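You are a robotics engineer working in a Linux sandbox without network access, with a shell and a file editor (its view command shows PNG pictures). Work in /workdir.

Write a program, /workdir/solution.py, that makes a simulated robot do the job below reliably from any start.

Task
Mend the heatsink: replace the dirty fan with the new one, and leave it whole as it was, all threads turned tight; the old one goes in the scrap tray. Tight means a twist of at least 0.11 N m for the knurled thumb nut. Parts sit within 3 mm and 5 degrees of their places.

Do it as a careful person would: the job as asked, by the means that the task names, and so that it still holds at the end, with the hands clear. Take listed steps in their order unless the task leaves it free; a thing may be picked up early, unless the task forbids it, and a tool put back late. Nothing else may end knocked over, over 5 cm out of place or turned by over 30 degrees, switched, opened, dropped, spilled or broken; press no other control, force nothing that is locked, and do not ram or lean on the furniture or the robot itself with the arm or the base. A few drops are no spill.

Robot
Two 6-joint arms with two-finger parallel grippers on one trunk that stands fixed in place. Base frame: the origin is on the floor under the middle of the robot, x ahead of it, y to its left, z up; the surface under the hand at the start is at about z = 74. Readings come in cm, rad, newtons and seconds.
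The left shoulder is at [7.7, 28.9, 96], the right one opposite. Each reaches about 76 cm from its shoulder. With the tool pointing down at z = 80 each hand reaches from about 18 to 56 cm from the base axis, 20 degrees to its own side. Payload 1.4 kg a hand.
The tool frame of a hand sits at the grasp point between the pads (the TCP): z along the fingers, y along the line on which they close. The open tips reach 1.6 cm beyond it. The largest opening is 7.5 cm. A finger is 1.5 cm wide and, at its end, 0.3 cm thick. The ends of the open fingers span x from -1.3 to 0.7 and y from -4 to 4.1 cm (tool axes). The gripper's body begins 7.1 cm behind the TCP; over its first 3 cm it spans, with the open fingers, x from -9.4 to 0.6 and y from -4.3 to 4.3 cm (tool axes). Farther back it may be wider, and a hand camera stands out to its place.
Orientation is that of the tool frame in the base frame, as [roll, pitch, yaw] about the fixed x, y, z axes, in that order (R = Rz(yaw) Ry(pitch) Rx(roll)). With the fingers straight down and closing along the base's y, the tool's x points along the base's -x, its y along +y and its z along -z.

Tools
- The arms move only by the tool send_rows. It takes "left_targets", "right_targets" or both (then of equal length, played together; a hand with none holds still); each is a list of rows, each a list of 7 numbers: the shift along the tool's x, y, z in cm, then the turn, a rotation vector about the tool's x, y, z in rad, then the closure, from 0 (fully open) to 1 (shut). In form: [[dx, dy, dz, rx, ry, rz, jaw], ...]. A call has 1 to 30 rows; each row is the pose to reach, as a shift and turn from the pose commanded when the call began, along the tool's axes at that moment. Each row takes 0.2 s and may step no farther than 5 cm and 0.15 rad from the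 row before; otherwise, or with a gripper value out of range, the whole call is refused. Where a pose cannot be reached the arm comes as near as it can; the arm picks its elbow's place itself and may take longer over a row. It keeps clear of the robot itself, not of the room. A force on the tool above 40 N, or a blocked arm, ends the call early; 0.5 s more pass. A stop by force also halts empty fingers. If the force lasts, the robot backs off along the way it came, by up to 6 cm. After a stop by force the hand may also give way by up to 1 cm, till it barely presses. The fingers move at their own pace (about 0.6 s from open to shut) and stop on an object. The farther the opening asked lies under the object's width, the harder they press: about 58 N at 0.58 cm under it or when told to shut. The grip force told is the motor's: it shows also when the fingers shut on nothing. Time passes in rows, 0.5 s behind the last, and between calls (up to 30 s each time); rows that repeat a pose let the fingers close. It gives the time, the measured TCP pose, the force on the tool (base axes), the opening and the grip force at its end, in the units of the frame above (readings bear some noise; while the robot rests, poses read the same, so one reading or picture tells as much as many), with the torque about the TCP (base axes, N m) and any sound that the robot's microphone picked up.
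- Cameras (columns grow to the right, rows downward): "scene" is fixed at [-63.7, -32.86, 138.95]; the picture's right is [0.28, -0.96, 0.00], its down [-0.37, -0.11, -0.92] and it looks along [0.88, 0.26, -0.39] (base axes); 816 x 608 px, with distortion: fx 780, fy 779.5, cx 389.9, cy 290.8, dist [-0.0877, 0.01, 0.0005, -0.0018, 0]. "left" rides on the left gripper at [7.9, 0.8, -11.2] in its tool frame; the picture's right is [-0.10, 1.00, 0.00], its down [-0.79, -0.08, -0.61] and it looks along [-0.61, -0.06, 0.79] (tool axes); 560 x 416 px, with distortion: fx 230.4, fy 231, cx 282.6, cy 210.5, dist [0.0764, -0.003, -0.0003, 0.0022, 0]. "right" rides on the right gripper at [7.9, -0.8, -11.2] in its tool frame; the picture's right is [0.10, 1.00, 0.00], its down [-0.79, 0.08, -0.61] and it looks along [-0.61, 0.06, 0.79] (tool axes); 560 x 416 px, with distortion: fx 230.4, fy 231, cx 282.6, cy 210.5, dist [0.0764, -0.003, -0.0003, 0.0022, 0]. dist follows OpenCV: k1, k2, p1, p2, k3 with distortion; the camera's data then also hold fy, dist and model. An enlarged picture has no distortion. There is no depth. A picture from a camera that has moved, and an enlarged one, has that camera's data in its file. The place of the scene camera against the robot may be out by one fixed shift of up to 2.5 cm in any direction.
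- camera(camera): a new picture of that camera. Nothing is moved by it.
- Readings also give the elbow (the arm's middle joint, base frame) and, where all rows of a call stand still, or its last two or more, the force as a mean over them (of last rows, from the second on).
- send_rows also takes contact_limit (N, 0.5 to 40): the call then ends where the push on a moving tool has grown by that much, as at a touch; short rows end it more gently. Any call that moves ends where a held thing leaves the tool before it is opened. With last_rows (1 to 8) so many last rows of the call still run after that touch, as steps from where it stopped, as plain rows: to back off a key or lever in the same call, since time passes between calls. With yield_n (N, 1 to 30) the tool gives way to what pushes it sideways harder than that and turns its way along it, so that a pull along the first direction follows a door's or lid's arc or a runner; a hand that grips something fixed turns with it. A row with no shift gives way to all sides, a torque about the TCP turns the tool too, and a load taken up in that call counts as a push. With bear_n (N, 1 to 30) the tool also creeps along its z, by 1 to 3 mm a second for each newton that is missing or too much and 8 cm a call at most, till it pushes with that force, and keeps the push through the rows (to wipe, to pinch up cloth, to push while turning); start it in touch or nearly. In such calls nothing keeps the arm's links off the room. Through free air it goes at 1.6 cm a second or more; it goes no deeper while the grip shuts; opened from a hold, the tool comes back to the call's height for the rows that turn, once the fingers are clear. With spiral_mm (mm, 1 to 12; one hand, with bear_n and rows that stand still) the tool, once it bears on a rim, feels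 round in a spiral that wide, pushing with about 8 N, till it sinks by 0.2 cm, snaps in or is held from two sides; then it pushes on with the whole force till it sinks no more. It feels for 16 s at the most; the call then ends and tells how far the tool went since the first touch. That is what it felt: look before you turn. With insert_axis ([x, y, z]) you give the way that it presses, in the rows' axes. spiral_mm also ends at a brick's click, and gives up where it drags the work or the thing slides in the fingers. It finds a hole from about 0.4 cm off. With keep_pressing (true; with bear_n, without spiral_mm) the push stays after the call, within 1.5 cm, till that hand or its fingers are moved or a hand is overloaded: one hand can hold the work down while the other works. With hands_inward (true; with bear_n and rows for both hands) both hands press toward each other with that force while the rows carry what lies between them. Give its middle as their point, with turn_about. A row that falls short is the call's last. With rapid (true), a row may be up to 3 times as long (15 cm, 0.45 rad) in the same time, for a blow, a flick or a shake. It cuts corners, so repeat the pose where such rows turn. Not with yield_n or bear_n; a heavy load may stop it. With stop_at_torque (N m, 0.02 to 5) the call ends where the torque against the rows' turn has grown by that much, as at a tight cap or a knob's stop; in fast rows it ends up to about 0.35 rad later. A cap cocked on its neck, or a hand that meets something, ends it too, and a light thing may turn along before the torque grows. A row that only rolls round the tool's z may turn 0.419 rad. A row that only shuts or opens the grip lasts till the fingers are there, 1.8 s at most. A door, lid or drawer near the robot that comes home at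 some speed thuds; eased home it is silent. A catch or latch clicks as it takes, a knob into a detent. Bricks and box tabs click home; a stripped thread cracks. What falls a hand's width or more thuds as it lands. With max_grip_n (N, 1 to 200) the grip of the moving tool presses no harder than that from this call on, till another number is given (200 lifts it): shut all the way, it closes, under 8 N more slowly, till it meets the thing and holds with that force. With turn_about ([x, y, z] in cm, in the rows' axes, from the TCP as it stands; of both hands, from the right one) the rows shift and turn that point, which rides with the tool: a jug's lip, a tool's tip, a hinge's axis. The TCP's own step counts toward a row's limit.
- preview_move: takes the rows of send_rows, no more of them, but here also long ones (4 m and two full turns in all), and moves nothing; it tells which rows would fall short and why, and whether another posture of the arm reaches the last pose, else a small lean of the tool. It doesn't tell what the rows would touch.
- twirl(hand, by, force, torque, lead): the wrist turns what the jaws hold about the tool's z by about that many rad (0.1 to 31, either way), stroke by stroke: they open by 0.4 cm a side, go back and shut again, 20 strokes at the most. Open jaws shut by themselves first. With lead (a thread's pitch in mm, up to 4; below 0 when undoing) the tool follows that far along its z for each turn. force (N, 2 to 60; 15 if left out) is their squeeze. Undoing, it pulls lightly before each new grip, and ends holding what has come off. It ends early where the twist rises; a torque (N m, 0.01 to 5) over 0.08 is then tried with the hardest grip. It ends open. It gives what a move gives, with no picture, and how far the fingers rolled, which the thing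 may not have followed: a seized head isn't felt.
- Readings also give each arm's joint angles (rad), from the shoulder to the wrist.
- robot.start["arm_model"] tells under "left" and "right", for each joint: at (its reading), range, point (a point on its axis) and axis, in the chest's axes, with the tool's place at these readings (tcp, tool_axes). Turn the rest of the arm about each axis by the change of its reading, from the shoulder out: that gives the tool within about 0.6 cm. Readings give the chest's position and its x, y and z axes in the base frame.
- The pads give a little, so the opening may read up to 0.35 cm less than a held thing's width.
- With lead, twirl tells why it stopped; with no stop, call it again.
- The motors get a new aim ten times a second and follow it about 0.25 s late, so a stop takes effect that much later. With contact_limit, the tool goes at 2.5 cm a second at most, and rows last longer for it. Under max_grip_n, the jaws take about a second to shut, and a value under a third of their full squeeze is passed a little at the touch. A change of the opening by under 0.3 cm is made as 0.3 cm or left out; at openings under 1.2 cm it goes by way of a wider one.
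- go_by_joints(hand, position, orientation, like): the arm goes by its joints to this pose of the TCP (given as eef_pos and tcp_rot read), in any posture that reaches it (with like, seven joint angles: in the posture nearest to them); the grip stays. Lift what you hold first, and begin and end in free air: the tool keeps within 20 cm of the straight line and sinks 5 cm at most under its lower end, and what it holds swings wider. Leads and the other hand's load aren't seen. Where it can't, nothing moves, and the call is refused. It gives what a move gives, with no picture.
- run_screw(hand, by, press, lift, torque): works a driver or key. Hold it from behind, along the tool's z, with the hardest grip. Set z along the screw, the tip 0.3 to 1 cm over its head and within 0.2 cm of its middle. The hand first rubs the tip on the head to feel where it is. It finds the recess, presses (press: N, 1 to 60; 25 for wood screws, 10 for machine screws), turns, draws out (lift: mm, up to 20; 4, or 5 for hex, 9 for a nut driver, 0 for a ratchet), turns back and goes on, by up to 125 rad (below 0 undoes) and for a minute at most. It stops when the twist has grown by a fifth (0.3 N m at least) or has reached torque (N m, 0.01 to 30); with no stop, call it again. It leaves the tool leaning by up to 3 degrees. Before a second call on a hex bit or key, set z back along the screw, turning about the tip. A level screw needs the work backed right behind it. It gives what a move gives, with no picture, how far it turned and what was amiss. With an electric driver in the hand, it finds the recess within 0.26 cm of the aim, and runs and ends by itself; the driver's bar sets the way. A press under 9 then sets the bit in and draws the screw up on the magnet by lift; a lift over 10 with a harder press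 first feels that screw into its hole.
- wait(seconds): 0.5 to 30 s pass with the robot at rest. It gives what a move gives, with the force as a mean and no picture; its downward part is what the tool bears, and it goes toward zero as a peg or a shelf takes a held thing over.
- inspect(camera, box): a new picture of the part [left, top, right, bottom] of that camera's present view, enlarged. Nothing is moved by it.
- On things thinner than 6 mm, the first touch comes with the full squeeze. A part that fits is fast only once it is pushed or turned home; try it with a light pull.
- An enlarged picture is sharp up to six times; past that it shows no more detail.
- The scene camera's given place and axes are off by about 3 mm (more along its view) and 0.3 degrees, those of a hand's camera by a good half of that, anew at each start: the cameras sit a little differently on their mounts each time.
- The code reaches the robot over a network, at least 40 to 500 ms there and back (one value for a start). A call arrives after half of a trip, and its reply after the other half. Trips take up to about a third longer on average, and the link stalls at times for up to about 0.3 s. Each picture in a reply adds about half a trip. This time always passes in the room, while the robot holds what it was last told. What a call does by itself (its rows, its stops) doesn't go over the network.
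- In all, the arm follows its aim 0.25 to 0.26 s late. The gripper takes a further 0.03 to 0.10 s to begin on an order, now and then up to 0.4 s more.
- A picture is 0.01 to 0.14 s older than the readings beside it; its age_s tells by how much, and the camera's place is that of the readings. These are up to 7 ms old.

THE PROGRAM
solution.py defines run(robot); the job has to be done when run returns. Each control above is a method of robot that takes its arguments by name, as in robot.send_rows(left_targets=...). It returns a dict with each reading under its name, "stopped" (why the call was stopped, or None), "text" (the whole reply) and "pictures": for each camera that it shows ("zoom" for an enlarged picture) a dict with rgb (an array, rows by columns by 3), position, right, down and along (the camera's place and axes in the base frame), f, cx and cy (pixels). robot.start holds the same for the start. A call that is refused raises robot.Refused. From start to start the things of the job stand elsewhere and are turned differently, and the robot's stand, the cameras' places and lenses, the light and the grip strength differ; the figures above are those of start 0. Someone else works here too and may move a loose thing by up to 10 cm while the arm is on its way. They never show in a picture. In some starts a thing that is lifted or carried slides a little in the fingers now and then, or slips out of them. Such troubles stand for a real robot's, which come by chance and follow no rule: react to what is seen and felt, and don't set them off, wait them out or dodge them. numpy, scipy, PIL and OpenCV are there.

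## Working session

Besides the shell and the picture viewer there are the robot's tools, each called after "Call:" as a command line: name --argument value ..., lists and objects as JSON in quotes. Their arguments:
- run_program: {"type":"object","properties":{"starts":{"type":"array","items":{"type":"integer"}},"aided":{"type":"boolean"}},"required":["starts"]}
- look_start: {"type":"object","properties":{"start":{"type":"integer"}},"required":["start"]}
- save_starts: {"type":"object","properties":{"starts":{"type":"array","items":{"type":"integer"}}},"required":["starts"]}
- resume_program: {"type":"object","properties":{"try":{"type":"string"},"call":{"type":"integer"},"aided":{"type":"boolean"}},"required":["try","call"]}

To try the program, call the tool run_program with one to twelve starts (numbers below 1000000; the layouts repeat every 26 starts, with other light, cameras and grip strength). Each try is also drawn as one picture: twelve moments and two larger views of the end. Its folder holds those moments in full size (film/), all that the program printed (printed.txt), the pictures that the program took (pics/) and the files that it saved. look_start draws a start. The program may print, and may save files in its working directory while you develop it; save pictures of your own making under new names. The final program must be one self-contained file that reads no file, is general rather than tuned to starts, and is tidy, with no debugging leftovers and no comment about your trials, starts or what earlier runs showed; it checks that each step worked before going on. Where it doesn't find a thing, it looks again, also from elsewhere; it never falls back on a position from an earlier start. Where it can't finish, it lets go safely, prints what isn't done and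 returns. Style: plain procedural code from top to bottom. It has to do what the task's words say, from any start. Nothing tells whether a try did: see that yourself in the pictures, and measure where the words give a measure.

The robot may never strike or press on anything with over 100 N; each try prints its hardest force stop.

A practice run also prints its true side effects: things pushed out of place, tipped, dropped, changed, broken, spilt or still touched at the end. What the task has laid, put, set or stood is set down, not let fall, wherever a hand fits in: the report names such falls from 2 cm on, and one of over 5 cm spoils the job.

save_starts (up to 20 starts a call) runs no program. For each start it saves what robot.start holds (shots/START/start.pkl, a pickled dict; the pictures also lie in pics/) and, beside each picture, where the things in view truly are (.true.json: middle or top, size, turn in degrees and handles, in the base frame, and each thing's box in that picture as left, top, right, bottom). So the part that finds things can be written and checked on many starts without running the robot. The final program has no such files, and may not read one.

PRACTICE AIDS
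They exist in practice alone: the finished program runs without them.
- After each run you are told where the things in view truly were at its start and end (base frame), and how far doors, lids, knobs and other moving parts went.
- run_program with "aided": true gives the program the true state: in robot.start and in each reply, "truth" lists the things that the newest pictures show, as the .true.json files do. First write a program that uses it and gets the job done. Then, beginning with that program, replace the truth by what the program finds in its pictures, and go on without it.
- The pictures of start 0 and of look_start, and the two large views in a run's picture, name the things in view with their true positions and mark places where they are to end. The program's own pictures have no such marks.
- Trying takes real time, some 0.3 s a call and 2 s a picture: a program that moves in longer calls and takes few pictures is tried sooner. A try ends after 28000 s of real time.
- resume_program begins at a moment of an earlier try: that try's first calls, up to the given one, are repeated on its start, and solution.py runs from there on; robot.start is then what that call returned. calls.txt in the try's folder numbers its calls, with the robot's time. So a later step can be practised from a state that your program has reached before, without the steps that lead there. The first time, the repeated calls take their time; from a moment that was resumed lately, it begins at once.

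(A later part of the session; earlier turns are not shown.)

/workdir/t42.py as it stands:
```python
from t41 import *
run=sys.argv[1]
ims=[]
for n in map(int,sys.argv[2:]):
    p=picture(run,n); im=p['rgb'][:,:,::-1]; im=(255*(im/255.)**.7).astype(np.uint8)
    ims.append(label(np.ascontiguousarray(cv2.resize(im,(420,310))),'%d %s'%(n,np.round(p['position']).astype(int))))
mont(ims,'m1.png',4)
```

```bash
cd /workdir; cat src/e_look.py
```

```text
# ---------------------------------------------------------------- looking

ENOUGH = {'sink': 0.8, 'rest': 0.75, 'tray': 0.7, 'new fan': 0.6, 'dirty fan': 0.6, 'filter': 0.55,
          'guard': 0.58, 'nut': 0.45}
NUT_SLACK = (0.5, 0.5, 0.1, 0.005, 0.005, 0.15)
# The left hand's x, y, turn and tilt for looks over the table; the right hand mirrors them.
SURVEY_VIEWS = (((34, 10, -20, 20), (32, 13, -40, 0), (32, 13, 40, 0)),
                ((30, 13, 0, 0), (28, 25, 0, 0), (36, 2, 0, 8), (42, 20, 0, 25)),
                ((26, 2, -80, 0), (26, 2, 80, 0), (44, 0, -30, 20)))
FINGER_SOLIDS = ([(-4.1, 0, -2.65), (-1.75, -0.12, 0.1), (-0.45, -0.14, 1.4), (0.85, -0.1, 1.55),
                  (0.85, 0.25, 1.55), (0.85, 0.75, -1.4), (-4.1, 0.9, -2.65)],
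                 [(0.85, 0.75, -1.4), (0.85, 2.1, -4.7), (0.85, 0, -1.4), (-4.1, 0, -2.65), (-6.3, 0, -4.7),
                  (-9.4, 0, -7.1), (-9.4, 3, -7.1), (0.85, 2.6, -7.1)])


def develop(arm, picture, bare=False):
    """The picture with the camera's true pose and, unless bare, the hand and its load masked."""
    tool = where(arm)
    picture = dict(picture, camera=tool @ arm['mount'] @ inv(arm['given']) @ inv(arm['read']) @ camera_pose(picture))
    solids = [app(tool, (np.array(P) + [0, arm['opening'] / 2, 0]) * [1, s, 1]) for P in FINGER_SOLIDS for s in (-1, 1)]
    solids.append(app(tool, corners(5.3, 9, -5.5, -13) + [-5.3, 0, 0]))
    if arm['load']:
        solids.append(solid(arm['load'], tool @ arm['held'], 0.25))
    return cover(picture, [] if bare else solids)


def snap(arm, points=None):
    """A picture of the hand's camera, enlarged round the points if any are given.
    An arm that is nearly stretched needs time to stop swinging."""
    if arm['joints'][2] < 0.75:
        call('wait', seconds=0.8)
    if points is None:
        return call('camera', camera=arm['name'])['pictures'][arm['name']]
    uv = project(dict(arm['lens'], camera=where(arm) @ arm['mount']), points)
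    size = np.array(arm['lens']['rgb'].shape[1::-1])
    low = np.clip(uv.min(0), 0, size - 40)
    box = np.r_[low, np.clip(uv.max(0), low + 40, size)].astype(int).tolist()
    return call('inspect', camera=arm['name'], box=box)['pictures']['zoom']


def calibrate_mount(arm):
    """Finds how the camera sits on the hand from the outline of the fingers."""
    tool = where(arm)
    picture = develop(arm, snap(arm, app(tool, corners(3, arm['opening'] / 2 + 2, 2, -4))), bare=True)
    seen, share, _ = fit(picture, tool, lambda _: finger_outline(arm['opening']),
                         (0.4, 0.4, 0.4, 0.006, 0.006, 0.006), (12, 9, 6, 4, 3, 2, 1.5))
    if share > 0.6:
        arm['mount'] = inv(seen) @ tool @ arm['mount']
    return share > 0.75


def stack_outline(eye):
    """The plate, with few points on its shadowy near edges, and whatever is uppermost on the studs."""
    plate = sink_outline(eye)
    layers = ('guard', 'filter', 'dirty fan', 'new fan')
    top = next((name for name in layers if name in S['things'] and seated(name)), None)
    if top:
        upper = OUTLINE[top](eye - [0, 0, SEAT[top]])
        upper[:, 2] += SEAT[top]
    else:
        upper = np.vstack([line((x, y, 6.3), (x, y, 9.6), (1, 0, 0), 0, 30, 0.2) for x, y in STUDS.values()])
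    return np.vstack([plate[plate[:, 2] > 0.5], plate[plate[:, 2] < 0.5][::5], upper])


def sink_in(arm, raw, radius=0):
    """The heatsink's pose and the fit's information in a picture, or None.
    If it is not where it should be, it is sought within the radius at several heights."""
    picture, sink, spread = develop(arm, raw), place_of('sink'), np.array([1, 1, 1, 0.03, 0.03, 0.05])
    for height in (None, 0, 1.5, -1.5, 3, -3) if radius else (None,):
        rough, share, _ = (fit(picture, sink, sink_outline, spread) if height is None
                           else detect(picture, 'sink', turned(up(sink, height), 'sink', 18), radius, 2 * spread))
        plain = share >= ENOUGH['sink']
        level = fit(picture, pose(rz(yaw_of(rough)), rough[:3, 3]), sink_outline, spread * [1, 1, 1, 0.01, 0.01, 1])[0]
        fits = [fit(picture, start, stack_outline, 0.4 * spread, (12, 10, 8, 6, 4, 3, 2, 1.5)[first:])
                for start in ((level, rough) if plain else (sink, level, rough)) for first in (0, 4)]
        seen, whole, information = max(fits, key=lambda result: result[1])
        DBG['sink'], DBG['stack'] = share, whole
        if whole > (0.6 if not plain else 0.3 if height is None else 0.45):
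            return seen, information
    return None


def snap_sink(arm):
    sink = place_of('sink')
    return snap(arm, np.vstack([solid('sink', sink, 1.0), app(sink, corners(3.3, 3.3, 11.8))]))


def see_sink(arm):
    """Brings the arm's errors and the heatsink's place up to date. The hand must not touch anything."""
    before, raw = place_of('sink'), snap_sink(arm)
    sight = sink_in(arm, raw, 4)
    if sight is None or norm(diff(sight[0], before)[:3]) > 0.8:
        DBG['again'](sight and diff(sight[0], before))
        call('wait', seconds=1.0)
        raw = snap_sink(arm)
        sight = sink_in(arm, raw, 4)
    if sight is None:
        S['things']['sink']['sure'] = False
        raise RuntimeError('the heatsink is not where it was')
    learn(arm, *sight)
    if arm['trained'] and norm(diff(place_of('sink'), before) * [1, 1, 0, 0, 0, 5]) > 0.6:
        raise RuntimeError('the heatsink has moved')
    return raw


def remember(name, T, mounted=False):
    S['things'][name] = dict(pose=inv(place_of('sink')) @ T if mounted else T, mounted=mounted, sure=True)


def sight_of(arm, name, expected, spread, radius, raw=None, bare=False):
    """The thing's pose near the expected one, or None."""
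    kind = kind_of(name)
    picture = develop(arm, raw or snap(arm, solid(name, expected, 1.0 + 0.4 * radius)), bare)
    if kind == 'nut':
        picture = shrunk(picture, min(1, 22 * norm(picture['camera'][:3, 3] - expected[:3, 3]) / picture['f']))
        spread = spread if lies(expected) else (*spread[:5], 0.001)
    if kind in ('rest', 'tray'):
        picture = cover(picture, [solid(other, place_of(other), 0.3)
                                  for other in ('guard', 'filter', 'dirty fan', 'sink') if other in S['things']])
    seen, share, _ = fit(picture, expected, OUTLINE[kind], spread)
    if share < ENOUGH[kind] + 0.15:
        seen, share, _ = max((seen, share, None), detect(picture, kind, turned(expected, kind, 12), radius, spread),
                             key=lambda result: result[1])
    S.update(picture=picture, share=share)
    DBG['sight'] = (picture, seen, share)
    faint = (behind_shelf(picture['camera'][:3, 3], solid(name, expected, 1.0)).any()
             or kind == 'nut' and lean_of(expected) > 135)
    return seen if share >= ENOUGH[kind] * (0.75 if faint else 1) and has_tint(picture, seen, kind) else None


def hub_label(T, radius):
    """The writing on the hub of the fan at T, from the last picture, in the fan's own axes."""
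    steps = np.arange(-radius, radius, 0.025)
    grid = np.stack(np.meshgrid(steps, steps, [2.44]), -1)[:, :, 0]
    grey = sample(S['picture']['rgb'].astype(np.float32).mean(2), project(S['picture'], app(T, grid)))
    inside = np.hypot(grid[..., 0], grid[..., 1]) < 0.95
    return inside * (cv2.GaussianBlur(grey, (0, 0), 1) - cv2.GaussianBlur(grey, (0, 0), 3))


def locate(arm, name):
    """Looks at a thing from close by and notes its pose; raises RuntimeError if it has left its place.
    One that the shelf hides from here is taken to lie where it was last seen."""
    thing, expected = S['things'][name], place_of(name)
    slack = {'nut': NUT_SLACK, 'rest': (0.5, 0.5, 0.2, 0.002, 0.002, 0.03),
             'tray': (0.5, 0.5, 0.2, 0.002, 0.002, 0.03)}.get(kind_of(name), (0.5, 0.5, 0.4, 0.03, 0.03, 0.1))
    seen = sight_of(arm, name, expected, slack, 2.5)
    if seen is None:
        thing['sure'] = False
        if behind_shelf(S['picture']['camera'][:3, 3], expected[None, :3, 3]).all():
            return expected
        arm['barred'] += [] if thing['mounted'] else [arm['command']]
        raise RuntimeError('the %s is not where it was' % name)
    if name == 'dirty fan' and thing['mounted']:
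        S['label'] = hub_label(seen, 0.9)
    remember(name, seen, thing['mounted'])
    return seen


def check_hold(arm, raw=None):
    """Measures how the load lies in the fingers now, if it stands out from its background."""
    name, tool = arm['load'], where(arm)
    if not holds(arm, name):
        raise RuntimeError('the %s has left the fingers' % name)
    slack = (0.3, 0.3, 0.1, 0.01, 0.01, 0.001) if kind_of(name) == 'nut' else (0.3, 0.3, 0.3, 0.1, 0.1, 0.1)
    raw, best = raw or snap(arm, solid(name, tool @ arm['held'], 1.4)), (0, arm['held'])
    for pitch in (0,) if kind_of(name) == 'nut' else (0, -10, 10, -20, 20, -30, 30):
        expected = tool @ pose(rotv([0, rad(pitch), 0])) @ arm['held']
        seen = sight_of(arm, name, expected, slack, 1.5 if pitch else 1.0, raw, bare=True)
        if seen is not None and S['share'] > best[0] + 0.05:
            best = S['share'], inv(tool) @ seen
        if best[0] > ENOUGH[kind_of(name)] + 0.08:
            break
    arm['held'] = best[1]


def use(arm):
    """Learns an arm's errors round the heatsink before it first works."""
    if arm['trained']:
        return
    misses = 0
    for turn, distance, tilt in ((0, 14, 0), (-65, 12, 0), (65, 12, 0), (0, 12, 24)):
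        point = app(place_of('sink'), (0, 0, 3))
        views = [pinch(point, bearing(arm, point) + k * turn, t) @ pose(p=(0, 0, -distance))
                 for k in (1, 0.5) for t in range(tilt, 41, 8)]
        view = next((T for T in views if effort(arm, T, 7.5) < 3), None)
        if view is not None:
            travel(arm, view, 7.5)
            sight = sink_in(arm, snap_sink(arm), 6)
            if sight:
                learn(arm, *sight)
            else:
                misses += 1
    if misses > 1:
        S['things']['sink']['sure'] = False
        raise RuntimeError('the heatsink is not where it was')
    arm['trained'] = True


def pick_out(arm, raw, names):
    """Notes those of the big things that show in a wide picture."""
    for name in names:
        picture = develop(arm, raw)
        if name != 'sink':
            sink = place_of('sink')
            picture = cover(picture, [solid('sink', sink, 0.3), app(sink, corners(3.5, 3.5, 11.3))])
        spread = (2.0 if name == 'sink' else 0.6) * np.array([1, 1, 1, 0.03, 0.03, 0.2])
        guesses = [turned(pose(p=MAP_MIDDLE + (0, 0, z)), name) for z in ((-2, 2) if name == 'sink' else (0,))]
        seen, share, _ = max((detect(picture, name, group, MAP_RADIUS, spread) for group in guesses),
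                             key=lambda result: result[1])
        if share > ENOUGH[name] + 0.1 and part_in_view(picture, seen, name) > (0.75 if name == 'sink' else 0.6):
            remember(name, pose(rz(yaw_of(seen)), (*seen[:2, 3], TABLE)))


def chart_table(arm, raw):
    """Adds to the map of bare table what this picture shows of it: smooth, bright and joined to the heatsink."""
    image, in_view = from_above(develop(arm, raw), MAP_MIDDLE, MAP_RADIUS, MAP_CELL)
    level = np.log(image + 25)
    slope = np.hypot(cv2.Sobel(level, cv2.CV_32F, 1, 0), cv2.Sobel(level, cv2.CV_32F, 0, 1)).max(2) / 8
    local = abs(app(inv(place_of('sink')), MAP_PLACES))
    ring = in_view & (abs(np.maximum(local[..., 0] - 8, local[..., 1] - 6.5) - 2) < 1)
    if ring.any():
        bright = image.mean(2) > 0.6 * np.percentile(image.mean(2)[ring], 75)
        patches = cv2.connectedComponents(np.uint8(in_view & bright & (slope < 0.035)), connectivity=4)[1]
        S['bare'] |= np.isin(patches, patches[ring & (patches > 0)])


def uncovered(names, margin):
    """The cells of the map that lie farther than margin from these things."""
    return np.all([(abs(app(inv(place_of(name)), MAP_PLACES))[..., :2] > np.add(SIZE[kind_of(name)][:2], margin)).any(2)
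                   for name in names], 0)


def chart_clutter():
    """Takes whatever stands beyond the bare table, and is not known, to rise steeply from its foot."""
    bare = cv2.morphologyEx(np.uint8(S['bare']), cv2.MORPH_OPEN, np.ones((7, 7))) > 0
    strange = np.maximum.accumulate(bare) & ~bare & uncovered(('sink', 'rest', 'tray', 'new fan'), 3)
    S['clutter'] = 3 * MAP_CELL * cv2.distanceTransform(np.uint8(strange), cv2.DIST_L2, 5)


def survey(names):
    """Looks over the table with both hands, from as many places as it takes to find the things."""
    for views in SURVEY_VIEWS:
        for side, arm in ((1, S['left']), (-1, S['right'])):
            for x, y, yaw, tilt in views:
                missing = [name for name in names if not S['things'].get(name, {}).get('sure')]
                if not missing and arm['looks'] > 2:
                    break
                travel(arm, pinch(np.array([x, side * y, TABLE + 23]), side * yaw, tilt), None if arm['load'] else 7.5)
                arm['looks'] += 1
                if not arm['gauged'] and not arm['trained']:
                    arm['gauged'] = calibrate_mount(arm)
                raw = snap(arm)
                if 'sink' in missing:
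                    pick_out(arm, raw, ['sink'])
                    S['doubt'][-3:, -3:] += 9 * np.eye(3)
                sight = S['things'].get('sink', {}).get('sure') and sink_in(arm, raw, 8)
                if sight:
                    learn(arm, *sight, (0.1, 0.015))
                    chart_table(arm, raw)
                    pick_out(arm, raw, [name for name in missing if name != 'sink'])
    missing = [name for name in names if not S['things'].get(name, {}).get('sure')]
    if missing:
        raise RuntimeError('not found: ' + ', '.join(missing))
```

```bash
cd /workdir; python3 t42.py 086_start386 342 355 356 358 359 361 362 372 375 376 381 386 388 390 399 400
```

```text
(no output)
```

View /workdir/m1.png

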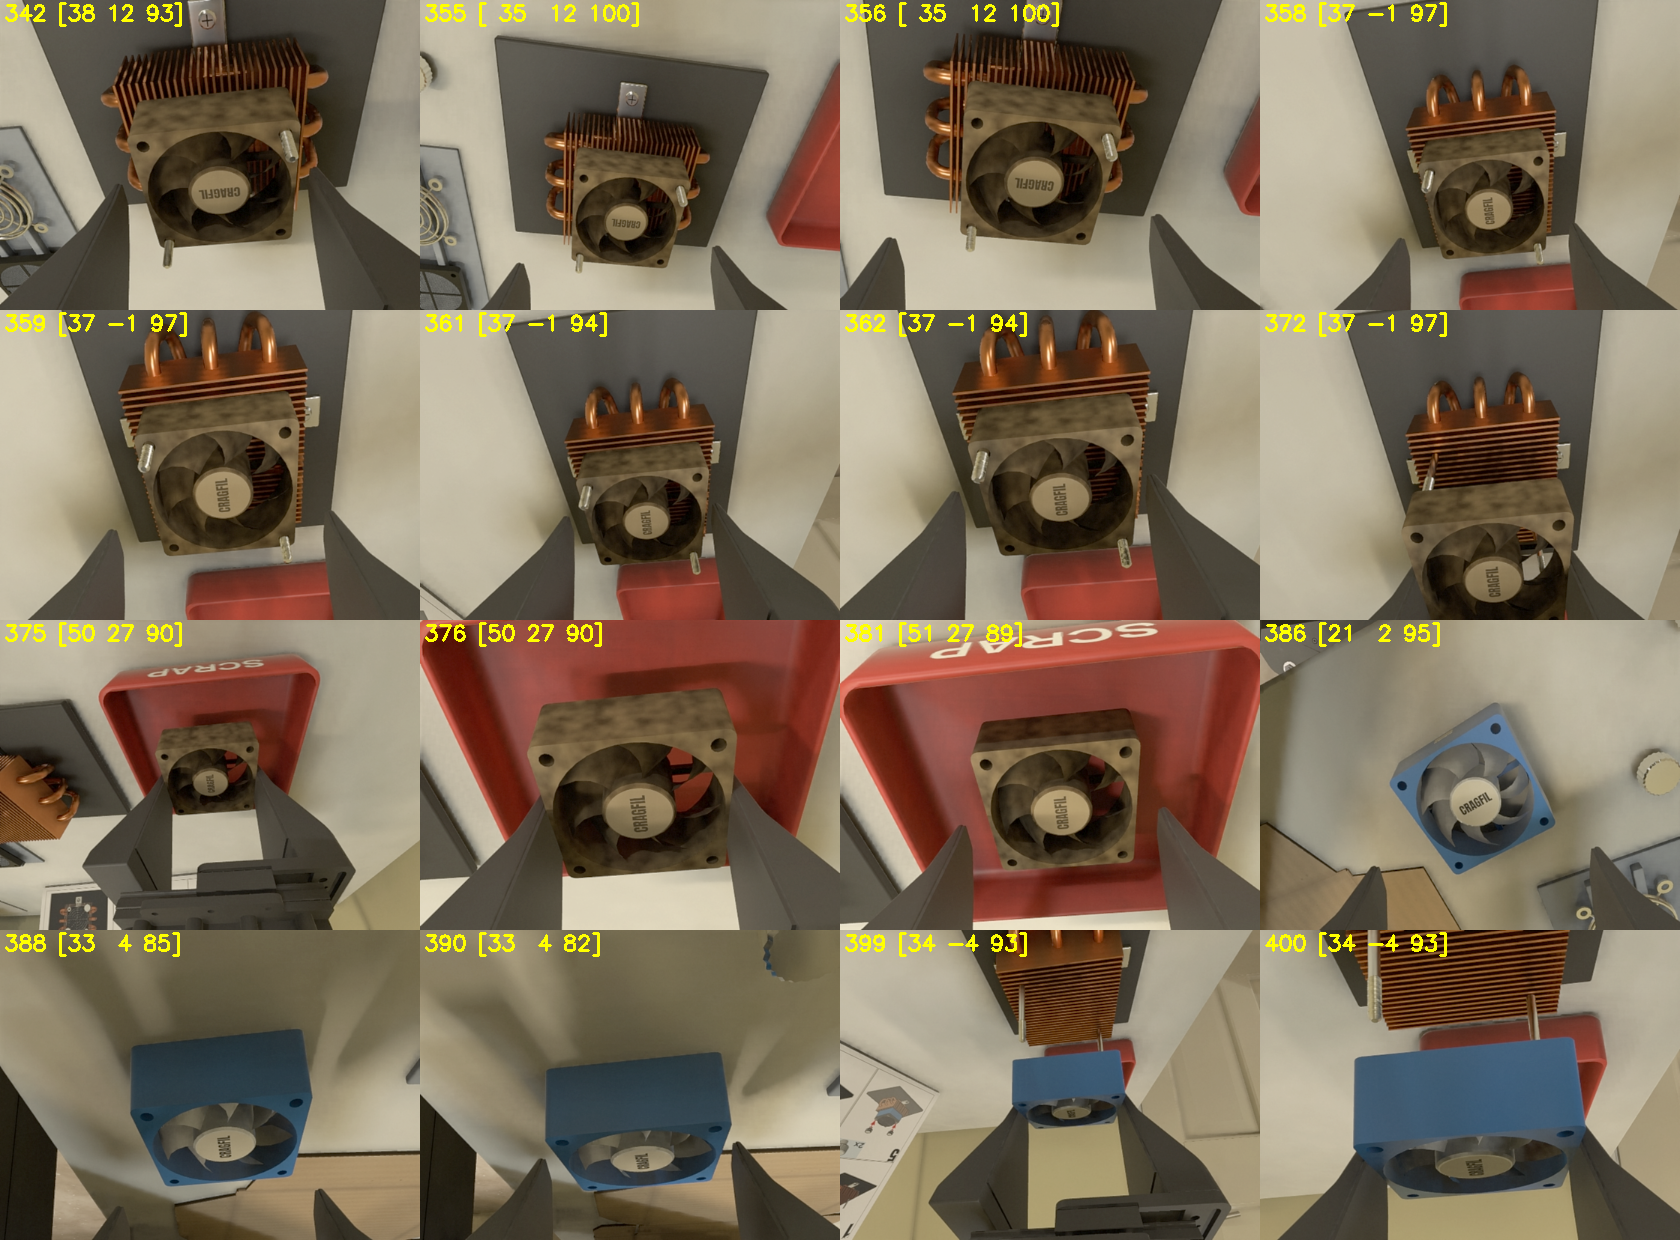

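```bash
cd /workdir; python3 t42.py 086_start386 402 409 410 412 413 415 421 422 434 435 437 443 444 446 447 449 455 456 458 459
```

```text
(no output)
```

View /workdir/m1.png

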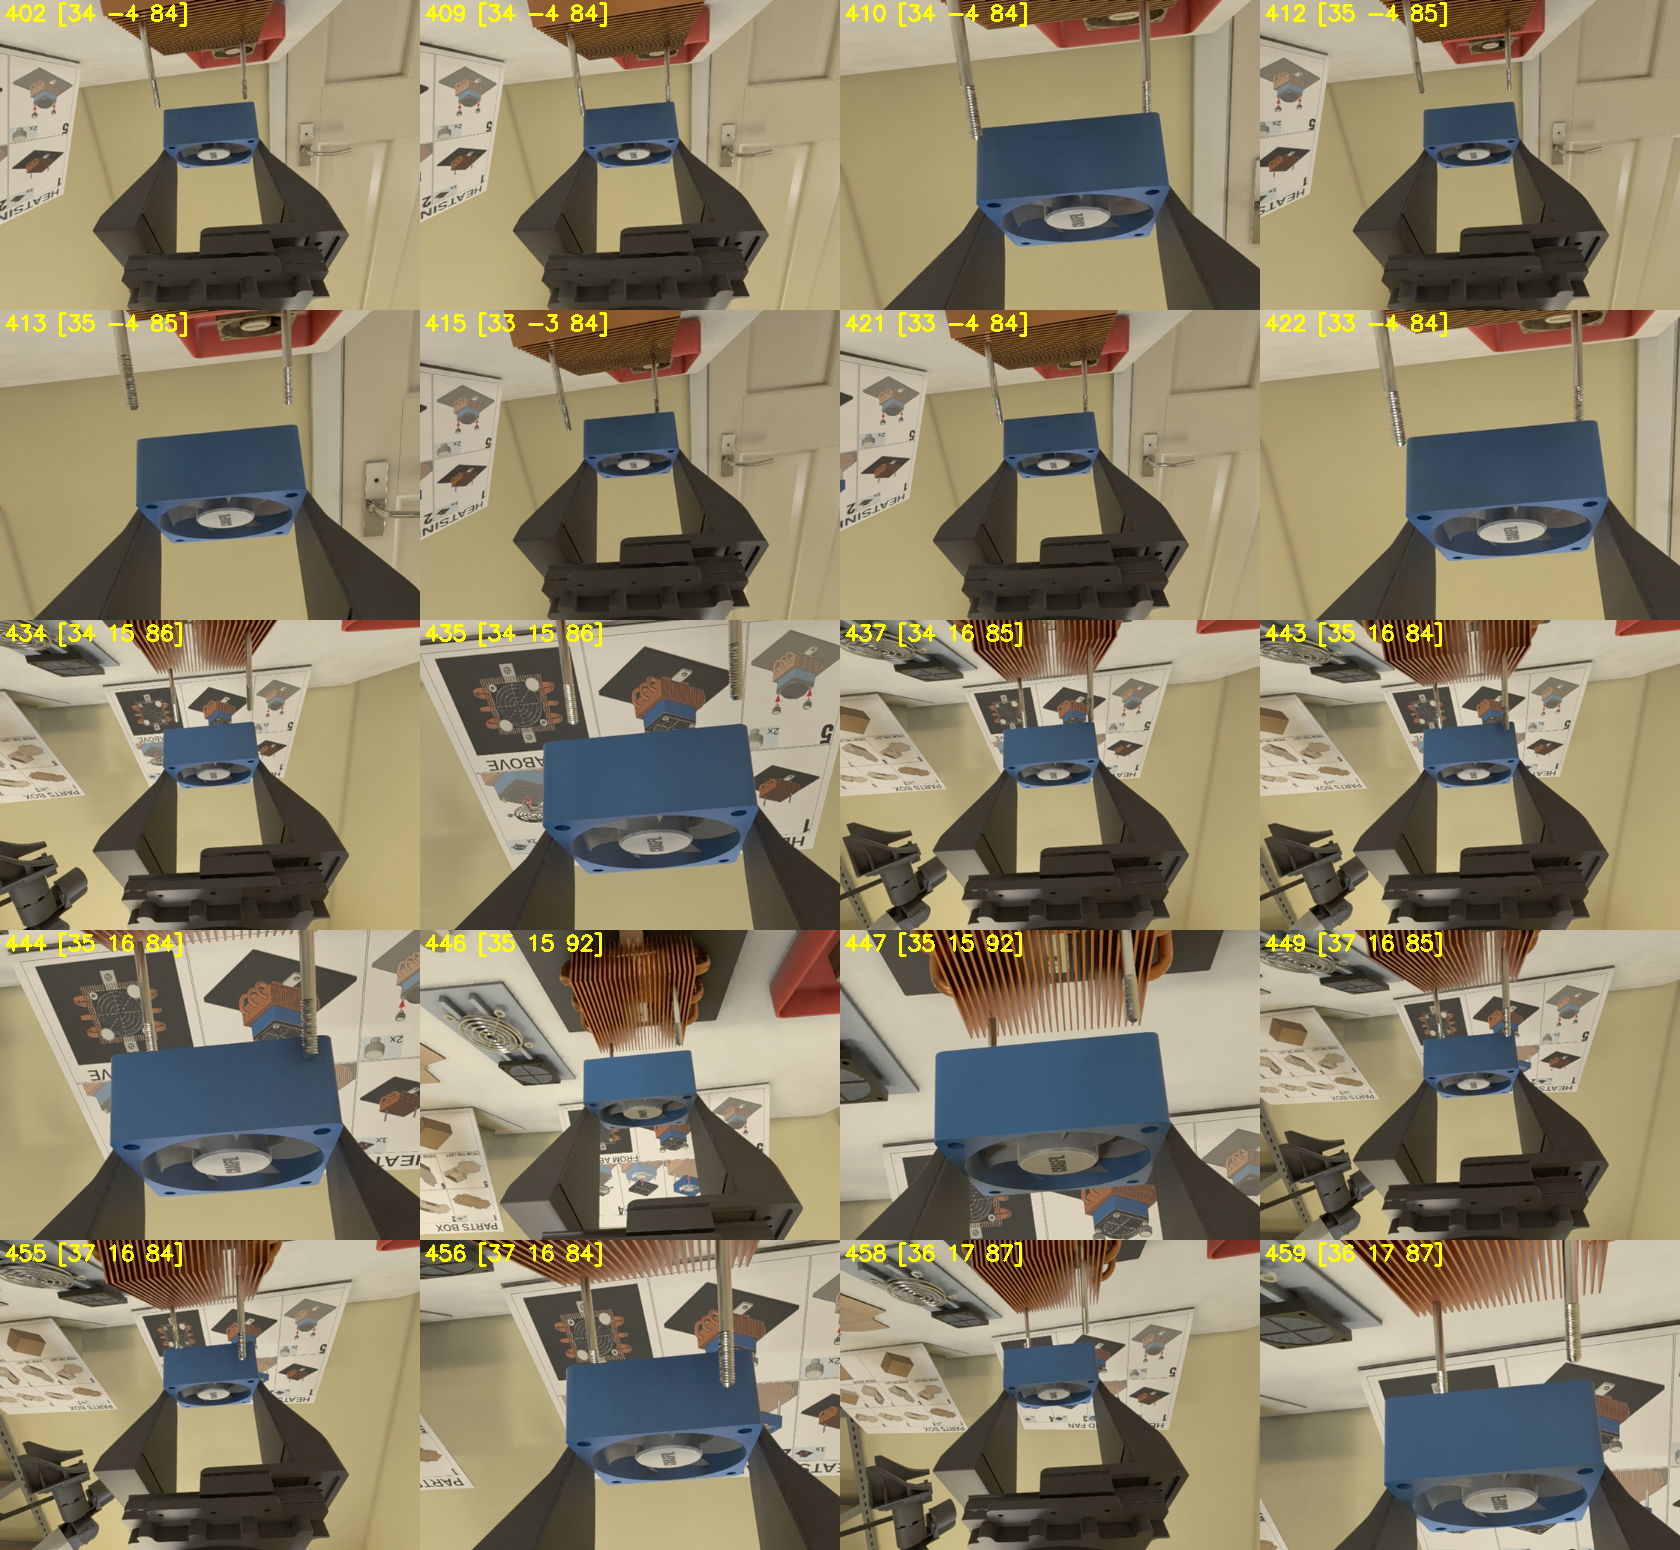

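```bash
cd /workdir; cat t41.py; cat lib.py | head -40; cat src/b_models.py
```

```text
# replay 069 pictures with the state of the 070 run
from sv import *
import json
from PIL import Image
def picture(run,n):
    f=glob.glob(f'runs/{run}/pics/{n:03d}_*.png')[0]
    p=json.load(open(f[:-3]+'json')); p['rgb']=np.array(Image.open(f).convert('RGB')); return p
def state(run,ck,raw,hand):
    S.update(pickle.load(open(f'runs/{run}/ck{ck}.pkl','rb')))
    arm=S[hand]
    arm['read']=camera_pose(raw)@inv(arm['given']); arm['command']=arm['read']; arm['joints']=joints_for(arm,arm['read'])[0]; arm['opening']=7.5
    return arm
if __name__=='__main__':
    ims=[]
    for run,ck,ns in (('start361',271,(317,320,323)),('start358',285,(330,333,334,338,345,349))):
      for n in ns:
        raw=picture('069_'+run,n); arm=state('070_'+run,ck,raw,'left')
        p=develop(arm,raw); sink=place_of('sink'); spread=np.array([1,1,1,.03,.03,.05])
        a=fit(p,sink,sink_outline,spread); b=detect(p,'sink',turned(sink,'sink',18),4,2*spread)
        r=sink_in(arm,raw,4)
        print(run,n,raw['position'],'fit',a[1],diff(a[0],sink)*[10,10,10,57,57,57],'det',b[1],diff(b[0],sink)*[10,10,10,57,57,57],r is not None,DBG['sink'],DBG['stack'])
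        ims.append(label(draw(p,sink,stack_outline,k=1),str(n)))
    mont(ims,'m1.png',3)
import pickle,glob,sys
for f in sorted(glob.glob('/workdir/src/[a-h]_*.py')): exec(compile(open(f).read(),f,'exec'))
np.set_printoptions(precision=2,suppress=True,linewidth=200)
from mont import mont
def draw(pic,T,outline,o=None,k=1.5,inl=None):
    if o is None:
        im=pic['rgb'][:,:,::-1]; im=(255*(im/255.)**.7).astype(np.uint8)
        o=cv2.resize(im,None,fx=k,fy=k,interpolation=cv2.INTER_CUBIC)
    uv=visible(pic,T,outline)[1]
    for i,u in enumerate(uv):
        col=(0,255,0) if inl is None or len(inl)!=len(uv) or inl[i] else (255,0,255)
        cv2.circle(o,tuple(int(v*16) for v in (u+.5)*k-.5),16,col,-1,cv2.LINE_AA,4)
    return o
def label(o,t): cv2.putText(o,t,(4,20),0,.7,(0,255,255),2); return o
S['shelf']=16

# ---------------------------------------------------------------- outlines of the things
# An outline has one row per edge point: place, direction of the edge, outward direction, and
# polarity (1: brighter outside, -1: darker outside, 0: either) and, for a wire, its radius.
# It depends on the eye's place.


def line(a, b, outward, polarity, n, wire=0):
    a, b = np.array(a, float), np.array(b, float)
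    places = a + (b - a) * (np.arange(n)[:, None] + 0.5) / n
    return np.c_[places, np.tile(np.r_[unit(b - a), outward, polarity, wire], (n, 1))]


def circle(centre, radius, polarity, n, wire=0):
    a = (np.arange(n) + 0.5) * 2 * np.pi / n
    c, s = np.cos(a), np.sin(a)
    outward = np.c_[c, s, 0 * a]
    return np.c_[centre + radius * outward, -s, c, 0 * a, outward, np.tile((polarity, wire), (n, 1))]


def rod(eye, core, radius):
    """Both flanks of a round rod that runs along the given core."""
    side = unit(np.cross(core[:, 3:6], eye - core[:, :3]))
    return np.vstack([np.c_[core[:, :3] + s * radius * side, core[:, 3:6], s * side, core[:, 9:]]
                      for s in (-1, 1)])


def block(eye, a, b, low, high, polarity, n):
    """The level edges that bound a box against its background."""
    edges = []
    for x, y in ((1, 0), (-1, 0), (0, 1), (0, -1)):
        outward, along = np.array([x, y, 0]), np.array([y, x, 0]) * (np.array([a, b, 0]) - 0.4)
        middle = outward * [a, b, 0]
        middle = middle + [0, 0, low if (eye - middle) @ outward > 0 else high]
        edges.append(line(middle - along, middle + along, outward, polarity, n))
    return np.vstack(edges)


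def holes(height, radius, polarity, n, wire=0):
    return [circle((x, y, height), radius, polarity, n, wire) for x in (-2.5, 2.5) for y in (-2.5, 2.5)]


def facing(eye, edges):
    return ((eye - edges[:, :3]) * edges[:, 6:9]).sum(1) > 0


def sink_outline(eye):
    """The edges of the base plate that the fins, the pipes and the stack leave in view."""
    edges = block(eye, 7.993, 6.491, 0.394, 1.0, 1, 50)
    for a, b, high in ((4.2, 4.0, 6.0), (6.0, 2.8, 4.5), (3.5, 3.5, 11.3)):
        near, far = ((np.array(c) - edges[:, :3]) / (eye - edges[:, :3] + 1e-9) for c in ((-a, -b, 1), (a, b, high)))
        edges = edges[np.maximum(near, far).min(1) < np.maximum(np.minimum(near, far).max(1), 0)]
    return edges


def rest_outline(eye):
    return block(eye, 4.5, 9, 0.1, 0.3, 1, 80)


def tray_outline(eye):
    """From close by, the inner rim of a near wall stands in for its foot, which may be out of view."""
    outer, inner = block(eye, 6.5, 6, 0.3, 3.5, 1, 60), block(eye, 6.2, 5.7, 3.5, 3.5, 0, 60)
    return np.where((facing(eye, outer) & (norm(eye) < 24))[:, None], inner, outer)


def frame(eye, high, polarity, n):
    """The edges that bound a square part against its background, from whatever side it is seen."""
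    edges = [line(rz(a) @ (3, -2.6, z), rz(a) @ (3, 2.6, z), rz(a) @ (1, 0, s), polarity, n) for a in SQUARE
             for z, s in ((0, -1), (high, 1)) if ((rz(-a) @ eye)[0] > 3) != (s * (eye[2] - z) > 0)]
    for a in SQUARE if abs(eye[2]) < 0.6 * norm(eye) else ():
        if (rz(-a) @ eye > 3)[:2].sum() == 1:
            post = rz(a) @ (2.55, 2.55, 0)
            flanks = rod(eye, line(post, post + (0, 0, high), (0, 0, 0), polarity, int(5 * high)), 0.45)
            edges.append(flanks[flanks[:, 6:9] @ rz(a) @ (1, 1, 0) > 0])
    return edges


def cross(inner, outer, half, height, polarity, n):
    return [line(rz(a) @ (inner, half * s, height), rz(a) @ (outer, half * s, height), rz(a) @ (0, s, 0), polarity, n)
            for a in SQUARE for s in (-1, 1)]


def fan_outline(eye, label):
    face = 2.51 if eye[2] > 1.25 else 0
    hub = ([circle((0, 0, 2.437), label, -1, 24)] if face
           else [circle((0, 0, 0), 1.26, 0, 16), *cross(1.35, 2.7, 0.17, 0, 0, 5)])
    return np.vstack([*frame(eye, 2.51, 0, 20), circle((0, 0, face), 2.84, 0, 60), *hub, *holes(face, 0.225, 1, 12)])


def filter_outline(eye):
    edges = frame(eye, 0.71, 1, 24)
    if eye[2] > 0:
        return np.vstack([*edges, circle((0, 0, 0.62), 2.683, -1, 48), *cross(0.3, 2.5, 0.1, 0.62, 1, 6),
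                          *holes(0.71, 0.225, 1, 8)])
    rim, mesh = circle((0, 0, 0), 2.683, 0, 48), circle((0, 0, 0.53), 2.683, -1, 48)
    bars = np.vstack(cross(0.3, 2.3, 0.11, 0.53, 1, 6))
    bars[~facing(eye, bars), 2] = 0.38
    return np.vstack([*edges, rim, mesh[~facing(eye, mesh)], bars, *holes(0, 0.225, 1, 8)])


def guard_outline(eye):
    rings = [circle((0, 0, 0.735), radius, 0, n, 0.077)
             for radius, n in ((0.597, 16), (1.147, 24), (1.697, 32), (2.247, 32), (2.738, 32))]
    spokes = [line((0.5 * x, 0.5 * y, 0.59), (1.7 * x, 1.7 * y, 0.59), (x, -y, 0), 0, 12, 0.077)
              for x in (-1, 1) for y in (-1, 1)]
    face, back = (0.168, 0.02) if eye[2] > 0 else (0.02, 0.168)
    eyelets = np.vstack(holes(face, 0.46, 0, 16))
    eyelets[facing(eye, eyelets), 2] = back
    return np.vstack([*rings, *spokes, eyelets, *holes(face, 0.227, 0, 10)])


def nut_outline(eye):
    top, under = circle((0, 0, 1.945), 0.905, 0, 64), circle((0, 0, 1.0), 0.903, 0, 64)
    rim = circle((0, 0, 2.04), 0.83, 0, 48)
    flanks = rod(eye, line((0, 0, 1.1), (0, 0, 1.85), (0, 0, 0), 0, 8), 0.92)
    if eye[2] > 0.3 * norm(eye):
        return np.vstack([top[~facing(eye, top)], under[facing(eye, under)], rim[facing(eye, rim)], flanks])
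    foot, stem = circle((0, 0, 0), 0.37, 0, 28), rod(eye, line((0, 0, 0.05), (0, 0, 0.75), (0, 0, 0), 0, 12), 0.39)
    if eye[2] < -0.6 * norm(eye):
        return np.vstack([top[facing(eye, top)], under, foot[::3], circle((0, 0, 0), 0.21, 0, 12), flanks, stem[::4]])
    return np.vstack([rim[facing(eye, rim) != (eye[2] > 2)], under[facing(eye, under)],
                      foot[facing(eye, foot) != (eye[2] < 0)], flanks, stem])


FINGER = np.array([[-4.005, 0.118, -2.648], [-1.639, -0.029, 0.071], [-0.369, -0.059, 1.304],
                   [0.616, -0.031, 1.401], [0.776, 0.115, 1.49], [0.771, 0.644, -1.435], [0.788, 1.99, -4.686]])


def finger_outline(opening):
    edges = []
    for s in (-1, 1):
        P = (FINGER + [0, opening / 2, 0]) * [1, s, 1]
        for a, side, n in ((0, -1, 16), (1, -1, 10), (2, -1, 8), (4, 1, 16), (5, 1, 20)):
            trim = (P[a + 1] - P[a]) * 0.06
            edges.append(line(P[a] + trim, P[a + 1] - trim, (0, side * s, 0), 1, n))
    return np.vstack(edges)


OUTLINE = {'sink': sink_outline, 'rest': rest_outline, 'tray': tray_outline,
           'new fan': lambda eye: fan_outline(eye, 1.17), 'dirty fan': lambda eye: fan_outline(eye, 1.125),
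           'filter': filter_outline, 'guard': guard_outline, 'nut': nut_outline}
# Half sides and height.
SIZE = {'sink': (8, 6.5, 1), 'rest': (4.5, 9, 1.2), 'tray': (6.5, 6, 3.5), 'new fan': (3, 3, 2.5),
        'dirty fan': (3, 3, 2.5), 'filter': (3, 3, 0.7), 'guard': (3, 3, 0.8), 'nut': (0.9, 0.9, 2)}
# The turn, in degrees, after which a thing looks the same again.
TURNS = {'sink': 180, 'rest': 180, 'tray': 180, 'new fan': 90, 'dirty fan': 90, 'filter': 90, 'guard': 90, 'nut': 1}
# Where a thing shows its colour (half sides and height), and the bounds of its blue-to-red ratio.
TINT = {'sink': (7.3, 5.8, 1, 0.55, 1.7), 'rest': (3.5, 6, 0.3, 0.65, 1.7), 'tray': (3, 3, 1.5, 0, 0.48),
        'new fan': (2.2, 2.2, 2.5, 1.25, 99), 'dirty fan': (2.2, 2.2, 2.5, 0, 0.9)}
# A nut that lies on its side, props itself on its stem or stands on its head, in a level frame under its head.
LYING = pose(rotv([0, np.pi / 2, 0]), (-1.52, 0, 0.9))
PROPPED = pose(rotv([0, rad(61), 0]), (-1.33, 0, 0.33))
HEAD_DOWN = pose(rotv([0, np.pi, 0]), (0, 0, 2))


def tipped(kind, lean, turn=0):
    """A part that leans by so many degrees, in a level frame on the ground under its middle."""
    R = rotv([0, rad(lean), 0]) @ rz(turn)
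    box = corners(*SIZE[kind]) @ R.T
    return pose(R, -np.r_[box.mean(0)[:2], box[:, 2].min()])


def restings(kind):
    """The ways in which a part that has fallen may come to rest."""
    if kind == 'nut':
        return [np.eye(4), LYING, PROPPED, HEAD_DOWN]
    return ([tipped(kind, lean) for lean in np.arange(0, 181, 22.5)]
            + [tipped(kind, lean, turn) for lean in (22, 158) for turn in (22, 45, 68)])
```

```bash
cd /workdir; cat src/c_vision.py; cat sv.py
```

```text
# ---------------------------------------------------------------- finding outlines in pictures
# A picture carries 'camera', the camera's pose in the base frame, and 'free', a mask of the pixels
# that the robot's own hand does not cover.

def project(picture, points):
    X = app(inv(picture['camera']), points)
    z = np.maximum(X[..., 2], 0.5)
    x, y = X[..., 0] / z, X[..., 1] / z
    if 'dist' in picture:
        k1, k2, p1, p2, _ = picture['dist']
        r = np.minimum(x * x + y * y, 4)
        k = 1 + k1 * r + k2 * r * r
        x, y = x * k + 2 * p1 * x * y + p2 * (r + 2 * x * x), y * k + p1 * (r + 2 * y * y) + 2 * p2 * x * y
    return np.stack([picture['cx'] + picture['f'] * x, picture['cy'] + picture.get('fy', picture['f']) * y], -1) - 0.5


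def sample(image, uv):
    uv = uv.astype(np.float32)
    return cv2.remap(image, uv[..., 0], uv[..., 1], cv2.INTER_LINEAR, borderMode=cv2.BORDER_CONSTANT)


def cover(picture, solids):
    """A copy of the picture in which the convex solids (lists of points) count as covered."""
    free = picture.get('free', np.ones(picture['rgb'].shape[:2], np.float32)).copy()
    free[:4], free[-4:], free[:, :4], free[:, -4:] = 0, 0, 0, 0
    for points in solids:
        uv = np.clip(project(picture, points), -1e4, 1e4).astype(np.int32)
        cv2.fillConvexPoly(free, cv2.convexHull(uv), 0)
    return dict(picture, free=free)


def shrunk(picture, k):
    """An undistorted picture at k times its size."""
    M = np.float32([[k, 0, (k - 1) / 2], [0, k, (k - 1) / 2]])
    size = tuple(int(k * n) for n in picture['free'].shape[::-1])
    return dict(picture, rgb=cv2.warpAffine(cv2.GaussianBlur(picture['rgb'], (0, 0), 0.35 / k), M, size),
                free=cv2.warpAffine(picture['free'], M, size), **{key: k * picture[key] for key in ('f', 'cx', 'cy')})


def behind_shelf(eye, places):
    rays = (eye - places) / (eye[2] - places[:, 2:] + 1e-9)
    x, _, z = places.T
    return np.any([(z < level) & (level < eye[2]) & (x + rays[:, 0] * (level - z) < S['shelf'] + 0.6)
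                   for level in (SHELF_UNDERSIDE, SHELF_TOP)], 0)


def shown(picture, places):
    free = sample(picture['free'], project(picture, places)[None])[0] > 0.99
    return free & ~behind_shelf(picture['camera'][:3, 3], places)


def visible(picture, T, outline):
    """The outline's points that show: base-frame places, pixels, pixel normals, kinds, and which they are."""
    E = outline(app(inv(T), picture['camera'][:3, 3]))
    places = app(T, E[:, :3])
    uv = project(picture, places)
    along, outward = (project(picture, app(T, E[:, :3] + 0.01 * E[:, k:k + 3])) - uv for k in (3, 6))
    normals = unit(along)[:, ::-1] * [-1, 1]
    normals *= np.where((normals * outward).sum(1) < 0, -1, 1)[:, None]
    keep = shown(picture, places)
    return places[keep], uv[keep], normals[keep], E[keep, 9:], keep


def part_in_view(picture, T, kind):
    return visible(picture, T, OUTLINE[kind])[4].mean()


def nearest_edges(image, uv, normals, polarity, width, reach):
    """For each point, how many pixels along its normal the best edge lies, and whether there is one.
    A wire is a pair of opposite edges, width pixels to either side."""
    steps = np.arange(-reach - 1, reach + 1.01, 0.5)
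    along = (normals[:, ::-1] * [-1, 1])[:, None]
    changes = []
    for side in (-1, 1):
        rays = uv[:, None] + normals[:, None] * (steps + side * width[:, None])[..., None]
        profile = sum(sample(image, rays + k * along) for k in (-2, -1, 0, 1, 2)) / 5
        changes.append(profile[:, 2:] - profile[:, :-2])
    pair = (changes[0] * changes[1]).mean(2) * np.where(width > 0, -1, 1)[:, None]
    slope = np.where(polarity[:, None] == 0, np.sqrt(np.maximum(pair, -0.3 * pair)),
                     changes[0].mean(2) * polarity[:, None])
    peaks = (slope[:, 1:-1] >= slope[:, :-2]) & (slope[:, 1:-1] > slope[:, 2:])
    merit = np.where(peaks, slope[:, 1:-1], 0) * np.exp(-0.5 * (steps[2:-2] / (reach + 0.5)) ** 2)
    row, best = np.arange(len(uv)), merit.argmax(1) + 1
    a, b, c = slope[row, best - 1], slope[row, best], slope[row, best + 1]
    offset = steps[best + 1] + np.clip(0.25 * (a - c) / np.minimum(a - 2 * b + c, -1e-6), -0.5, 0.5)
    return offset, (merit.max(1) > 0) & (b > 1.2 + 0.015 * profile[row, best + 1].mean(1))


def fit(picture, T, outline, spread, reaches=(8, 6, 4, 3, 2, 2, 1.5)):
    """Draws pose T onto the picture's edges; spread is how far it may be off (cm and rad, base axes).
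    Gives the pose, the share of outline points that lie on an edge, and the fit's information matrix."""
    image = cv2.GaussianBlur(picture['rgb'].astype(np.float32), (0, 0), 0.8)
    first, stiffness = T, np.diag(0.5 / np.array(spread) ** 2)
    for reach in reaches:
        places, uv, normals, kinds, _ = visible(picture, T, outline)
        if len(uv) < 30:
            return first, 0.0, np.zeros((6, 6))
        widths = kinds[:, 1] * picture['f'] / app(inv(picture['camera']), places)[:, 2]
        offset, found = nearest_edges(image, uv, normals, kinds[:, 0], widths, reach)
        pull = np.stack([((project(picture, places + 1e-4 * e) - uv) * normals).sum(1) * 1e4 for e in np.eye(3)], 1)
        J = np.c_[pull, np.cross(places - T[:3, 3], pull)]
        step = np.zeros(6)
        for width in (0.5, 0.35, 0.25, 0.2):
            weight = found / (1 + ((offset - J @ step) / max(width * reach, 0.6)) ** 2) ** 2
            information = (J.T * weight) @ J
            step = np.linalg.solve(information + stiffness, (J.T * weight) @ offset + stiffness @ diff(first, T))
        T = shift(T, step)
    DBG.update(q=uv + normals * offset[:, None], n=normals, J=J, inl=found & (abs(offset - J @ step) < 0.8), uv=uv)
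    return T, float((found & (abs(offset - J @ step) < 0.8)).mean()), information


def from_above(picture, centre, radius, cell):
    """The picture redrawn on the level square round centre (rows along x), and which cells it shows."""
    steps = np.arange(-round(radius / cell), round(radius / cell) + 1) * cell
    ground = centre + np.stack(np.meshgrid(steps, steps, [0], indexing='ij'), -1)[:, :, 0]
    uv = project(picture, ground)
    blur = 0.4 * cell * picture['f'] / norm(picture['camera'][:3, 3] - centre)
    image = cv2.GaussianBlur(picture['rgb'].astype(np.float32), (0, 0), max(blur, 0.5))
    ahead = app(inv(picture['camera']), ground)[..., 2] > 2
    return sample(image, uv), (sample(picture['free'], uv) > 0.99) & ahead


def search(picture, guesses, outline, size, radius, count=4):
    """Slides each guessed pose up to radius over the level; gives the poses that meet most edges."""
    cell = max(size[:2]) / 22
    half = int((np.hypot(*size[:2]) + size[2] * 1.5) / cell)
    eye = picture['camera'][:3, 3]
    level = np.median(app(guesses[0], outline(app(inv(guesses[0]), eye))[:, :3])[:, 2])
    centre = np.r_[app(guesses[0], (0, 0, size[2] / 2))[:2], level]
    image, inside = from_above(picture, centre, radius + half * cell, cell)
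    image = np.log(image + 25)
    gx, gy = (cv2.Sobel(image, cv2.CV_32F, 1 - k, k) / 8 for k in (1, 0))
    field = np.dstack([(gx * gx - gy * gy).mean(2), 2 * (gx * gy).mean(2)])
    field /= np.linalg.norm(field, axis=2, keepdims=True) + 0.02 ** 2
    field = cv2.GaussianBlur(field * cv2.erode(np.float32(inside), np.ones((3, 3)))[..., None], (0, 0), 1.0)
    found = []
    for T in guesses:
        E = outline(app(inv(T), eye))
        a, b = (app(T, E[:, :3] + 0.01 * k * E[:, 3:6]) - eye for k in (0, 1))
        a, b = ((eye + p * ((centre[2] - eye[2]) / p[:, 2:]) - centre)[:, :2] / cell for p in (a, b))
        angle = 2 * np.arctan2(*(b - a).T[::-1])
        template = np.zeros((2 * half + 1, 2 * half + 1, 2), np.float32)
        np.add.at(template, tuple(np.clip(np.round(a).astype(int) + half, 0, 2 * half).T),
                  -np.c_[np.cos(angle), np.sin(angle)] / len(E))
        score = cv2.matchTemplate(field, template, cv2.TM_CCORR)
        i, j = np.nonzero(score >= cv2.dilate(score, np.ones((9, 9))))
        for k in np.argsort(-score[i, j])[:count]:
            step = (np.array([i[k], j[k]]) - (len(score) - 1) / 2) * cell
            found.append((score[i[k], j[k]], shift(T, np.r_[step, 0, 0, 0, 0])))
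    found.sort(key=lambda item: -item[0])
    DBG['scores'] = [s for s, _ in found[:count]]
    return [T for _, T in found[:count]]


def has_tint(picture, T, kind):
    if kind not in TINT:
        return True
    a, b, z, low, high = TINT[kind]
    places = app(T, corners(a, b, z, z))
    colours = sample(cv2.blur(picture['rgb'], (3, 3)), project(picture, places)[None])[0][shown(picture, places)] + 3.0
    return len(colours) == 0 or low < np.median(colours[:, 2] / colours[:, 0]) < high


def in_pattern(picture, T):
    """Whether a nut's outline at T lies among so many edges that it meets them beside its place as well."""
    beside = [shift(T, np.r_[rz(a) @ (2, 0, 0), 0, 0, 0]) for a in SQUARE]
    return np.median([fit(picture, B, nut_outline, NUT_SLACK)[1] for B in beside]) > 0.2


def detect(picture, kind, guesses, radius, spread, count=4):
    """The best fit of a thing within radius of the guessed poses: pose, share and information."""
    outline, best = OUTLINE[kind], (guesses[0], 0.0, None)
    scale = picture['f'] * max(SIZE[kind][:2]) / norm(picture['camera'][:3, 3] - guesses[0][:3, 3])
    reaches = [max(r * np.clip(scale / 140, 0.5, 1.6), 2) for r in (10, 8, 6, 4, 3, 2, 1)] + [1.5]
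    for T in search(picture, guesses, outline, SIZE[kind], radius, count):
        seen, share, information = fit(picture, T, outline, spread, reaches)
        if share > best[1] and part_in_view(picture, seen, kind) > 0.45 and has_tint(picture, seen, kind):
            best = seen, share, information
    return best


def turned(T, kind, span=None):
    """Pose T at turns about the vertical: all that look different, or those within span degrees."""
    leans = abs(T[2, 2]) < 0.95 and (span is None or lies(T))
    period, step = (360, 12) if leans else (TURNS[kind], 4 if kind == 'guard' else 6)
    angles = np.arange(0, period, step) if span is None else step * np.arange(-(span // step), span // step + 1)
    pivot = app(T, (0, 0, 1.5 if kind == 'nut' else SIZE[kind][2] / 2))
    return [pose(rz(a), pivot) @ pose(p=-pivot) @ T for a in angles if abs(a) < period]
DBG = {}
# python3 sv.py RUN cols call[:k] ...   draws the logged sights
from lib import *
def load(run): return pickle.load(open(f'/workdir/runs/{run}/log.pkl','rb'))
def big(p): return dict(p,rgb=cv2.imdecode(p['jpg'],1),free=cv2.imdecode(p['free'],0).astype(np.float32))
if __name__=='__main__':
    ims=[]
    for a in sys.argv[2:]:
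        if '_' in a: L=load(a)['log']; run=a; continue
        for s in L[int(a)-1].get('sights',[]):
            p=big(s['pic']); f=OUTLINE[kind_of(s['name'])] if 'E' not in s else (lambda eye:s['E'].astype(float)); fit(p,s['T'],f,[1e-4]*6,(1.5,))
            o=draw(p,s['T'],f,inl=DBG.get('inl'),k=1); o[p['free']<.5]//=2; ims.append(label(o,f"{run[:3]} {a} {s['name']} {s['share']:.2f}"))
    mont(ims,'m1.png',int(sys.argv[1]))
```

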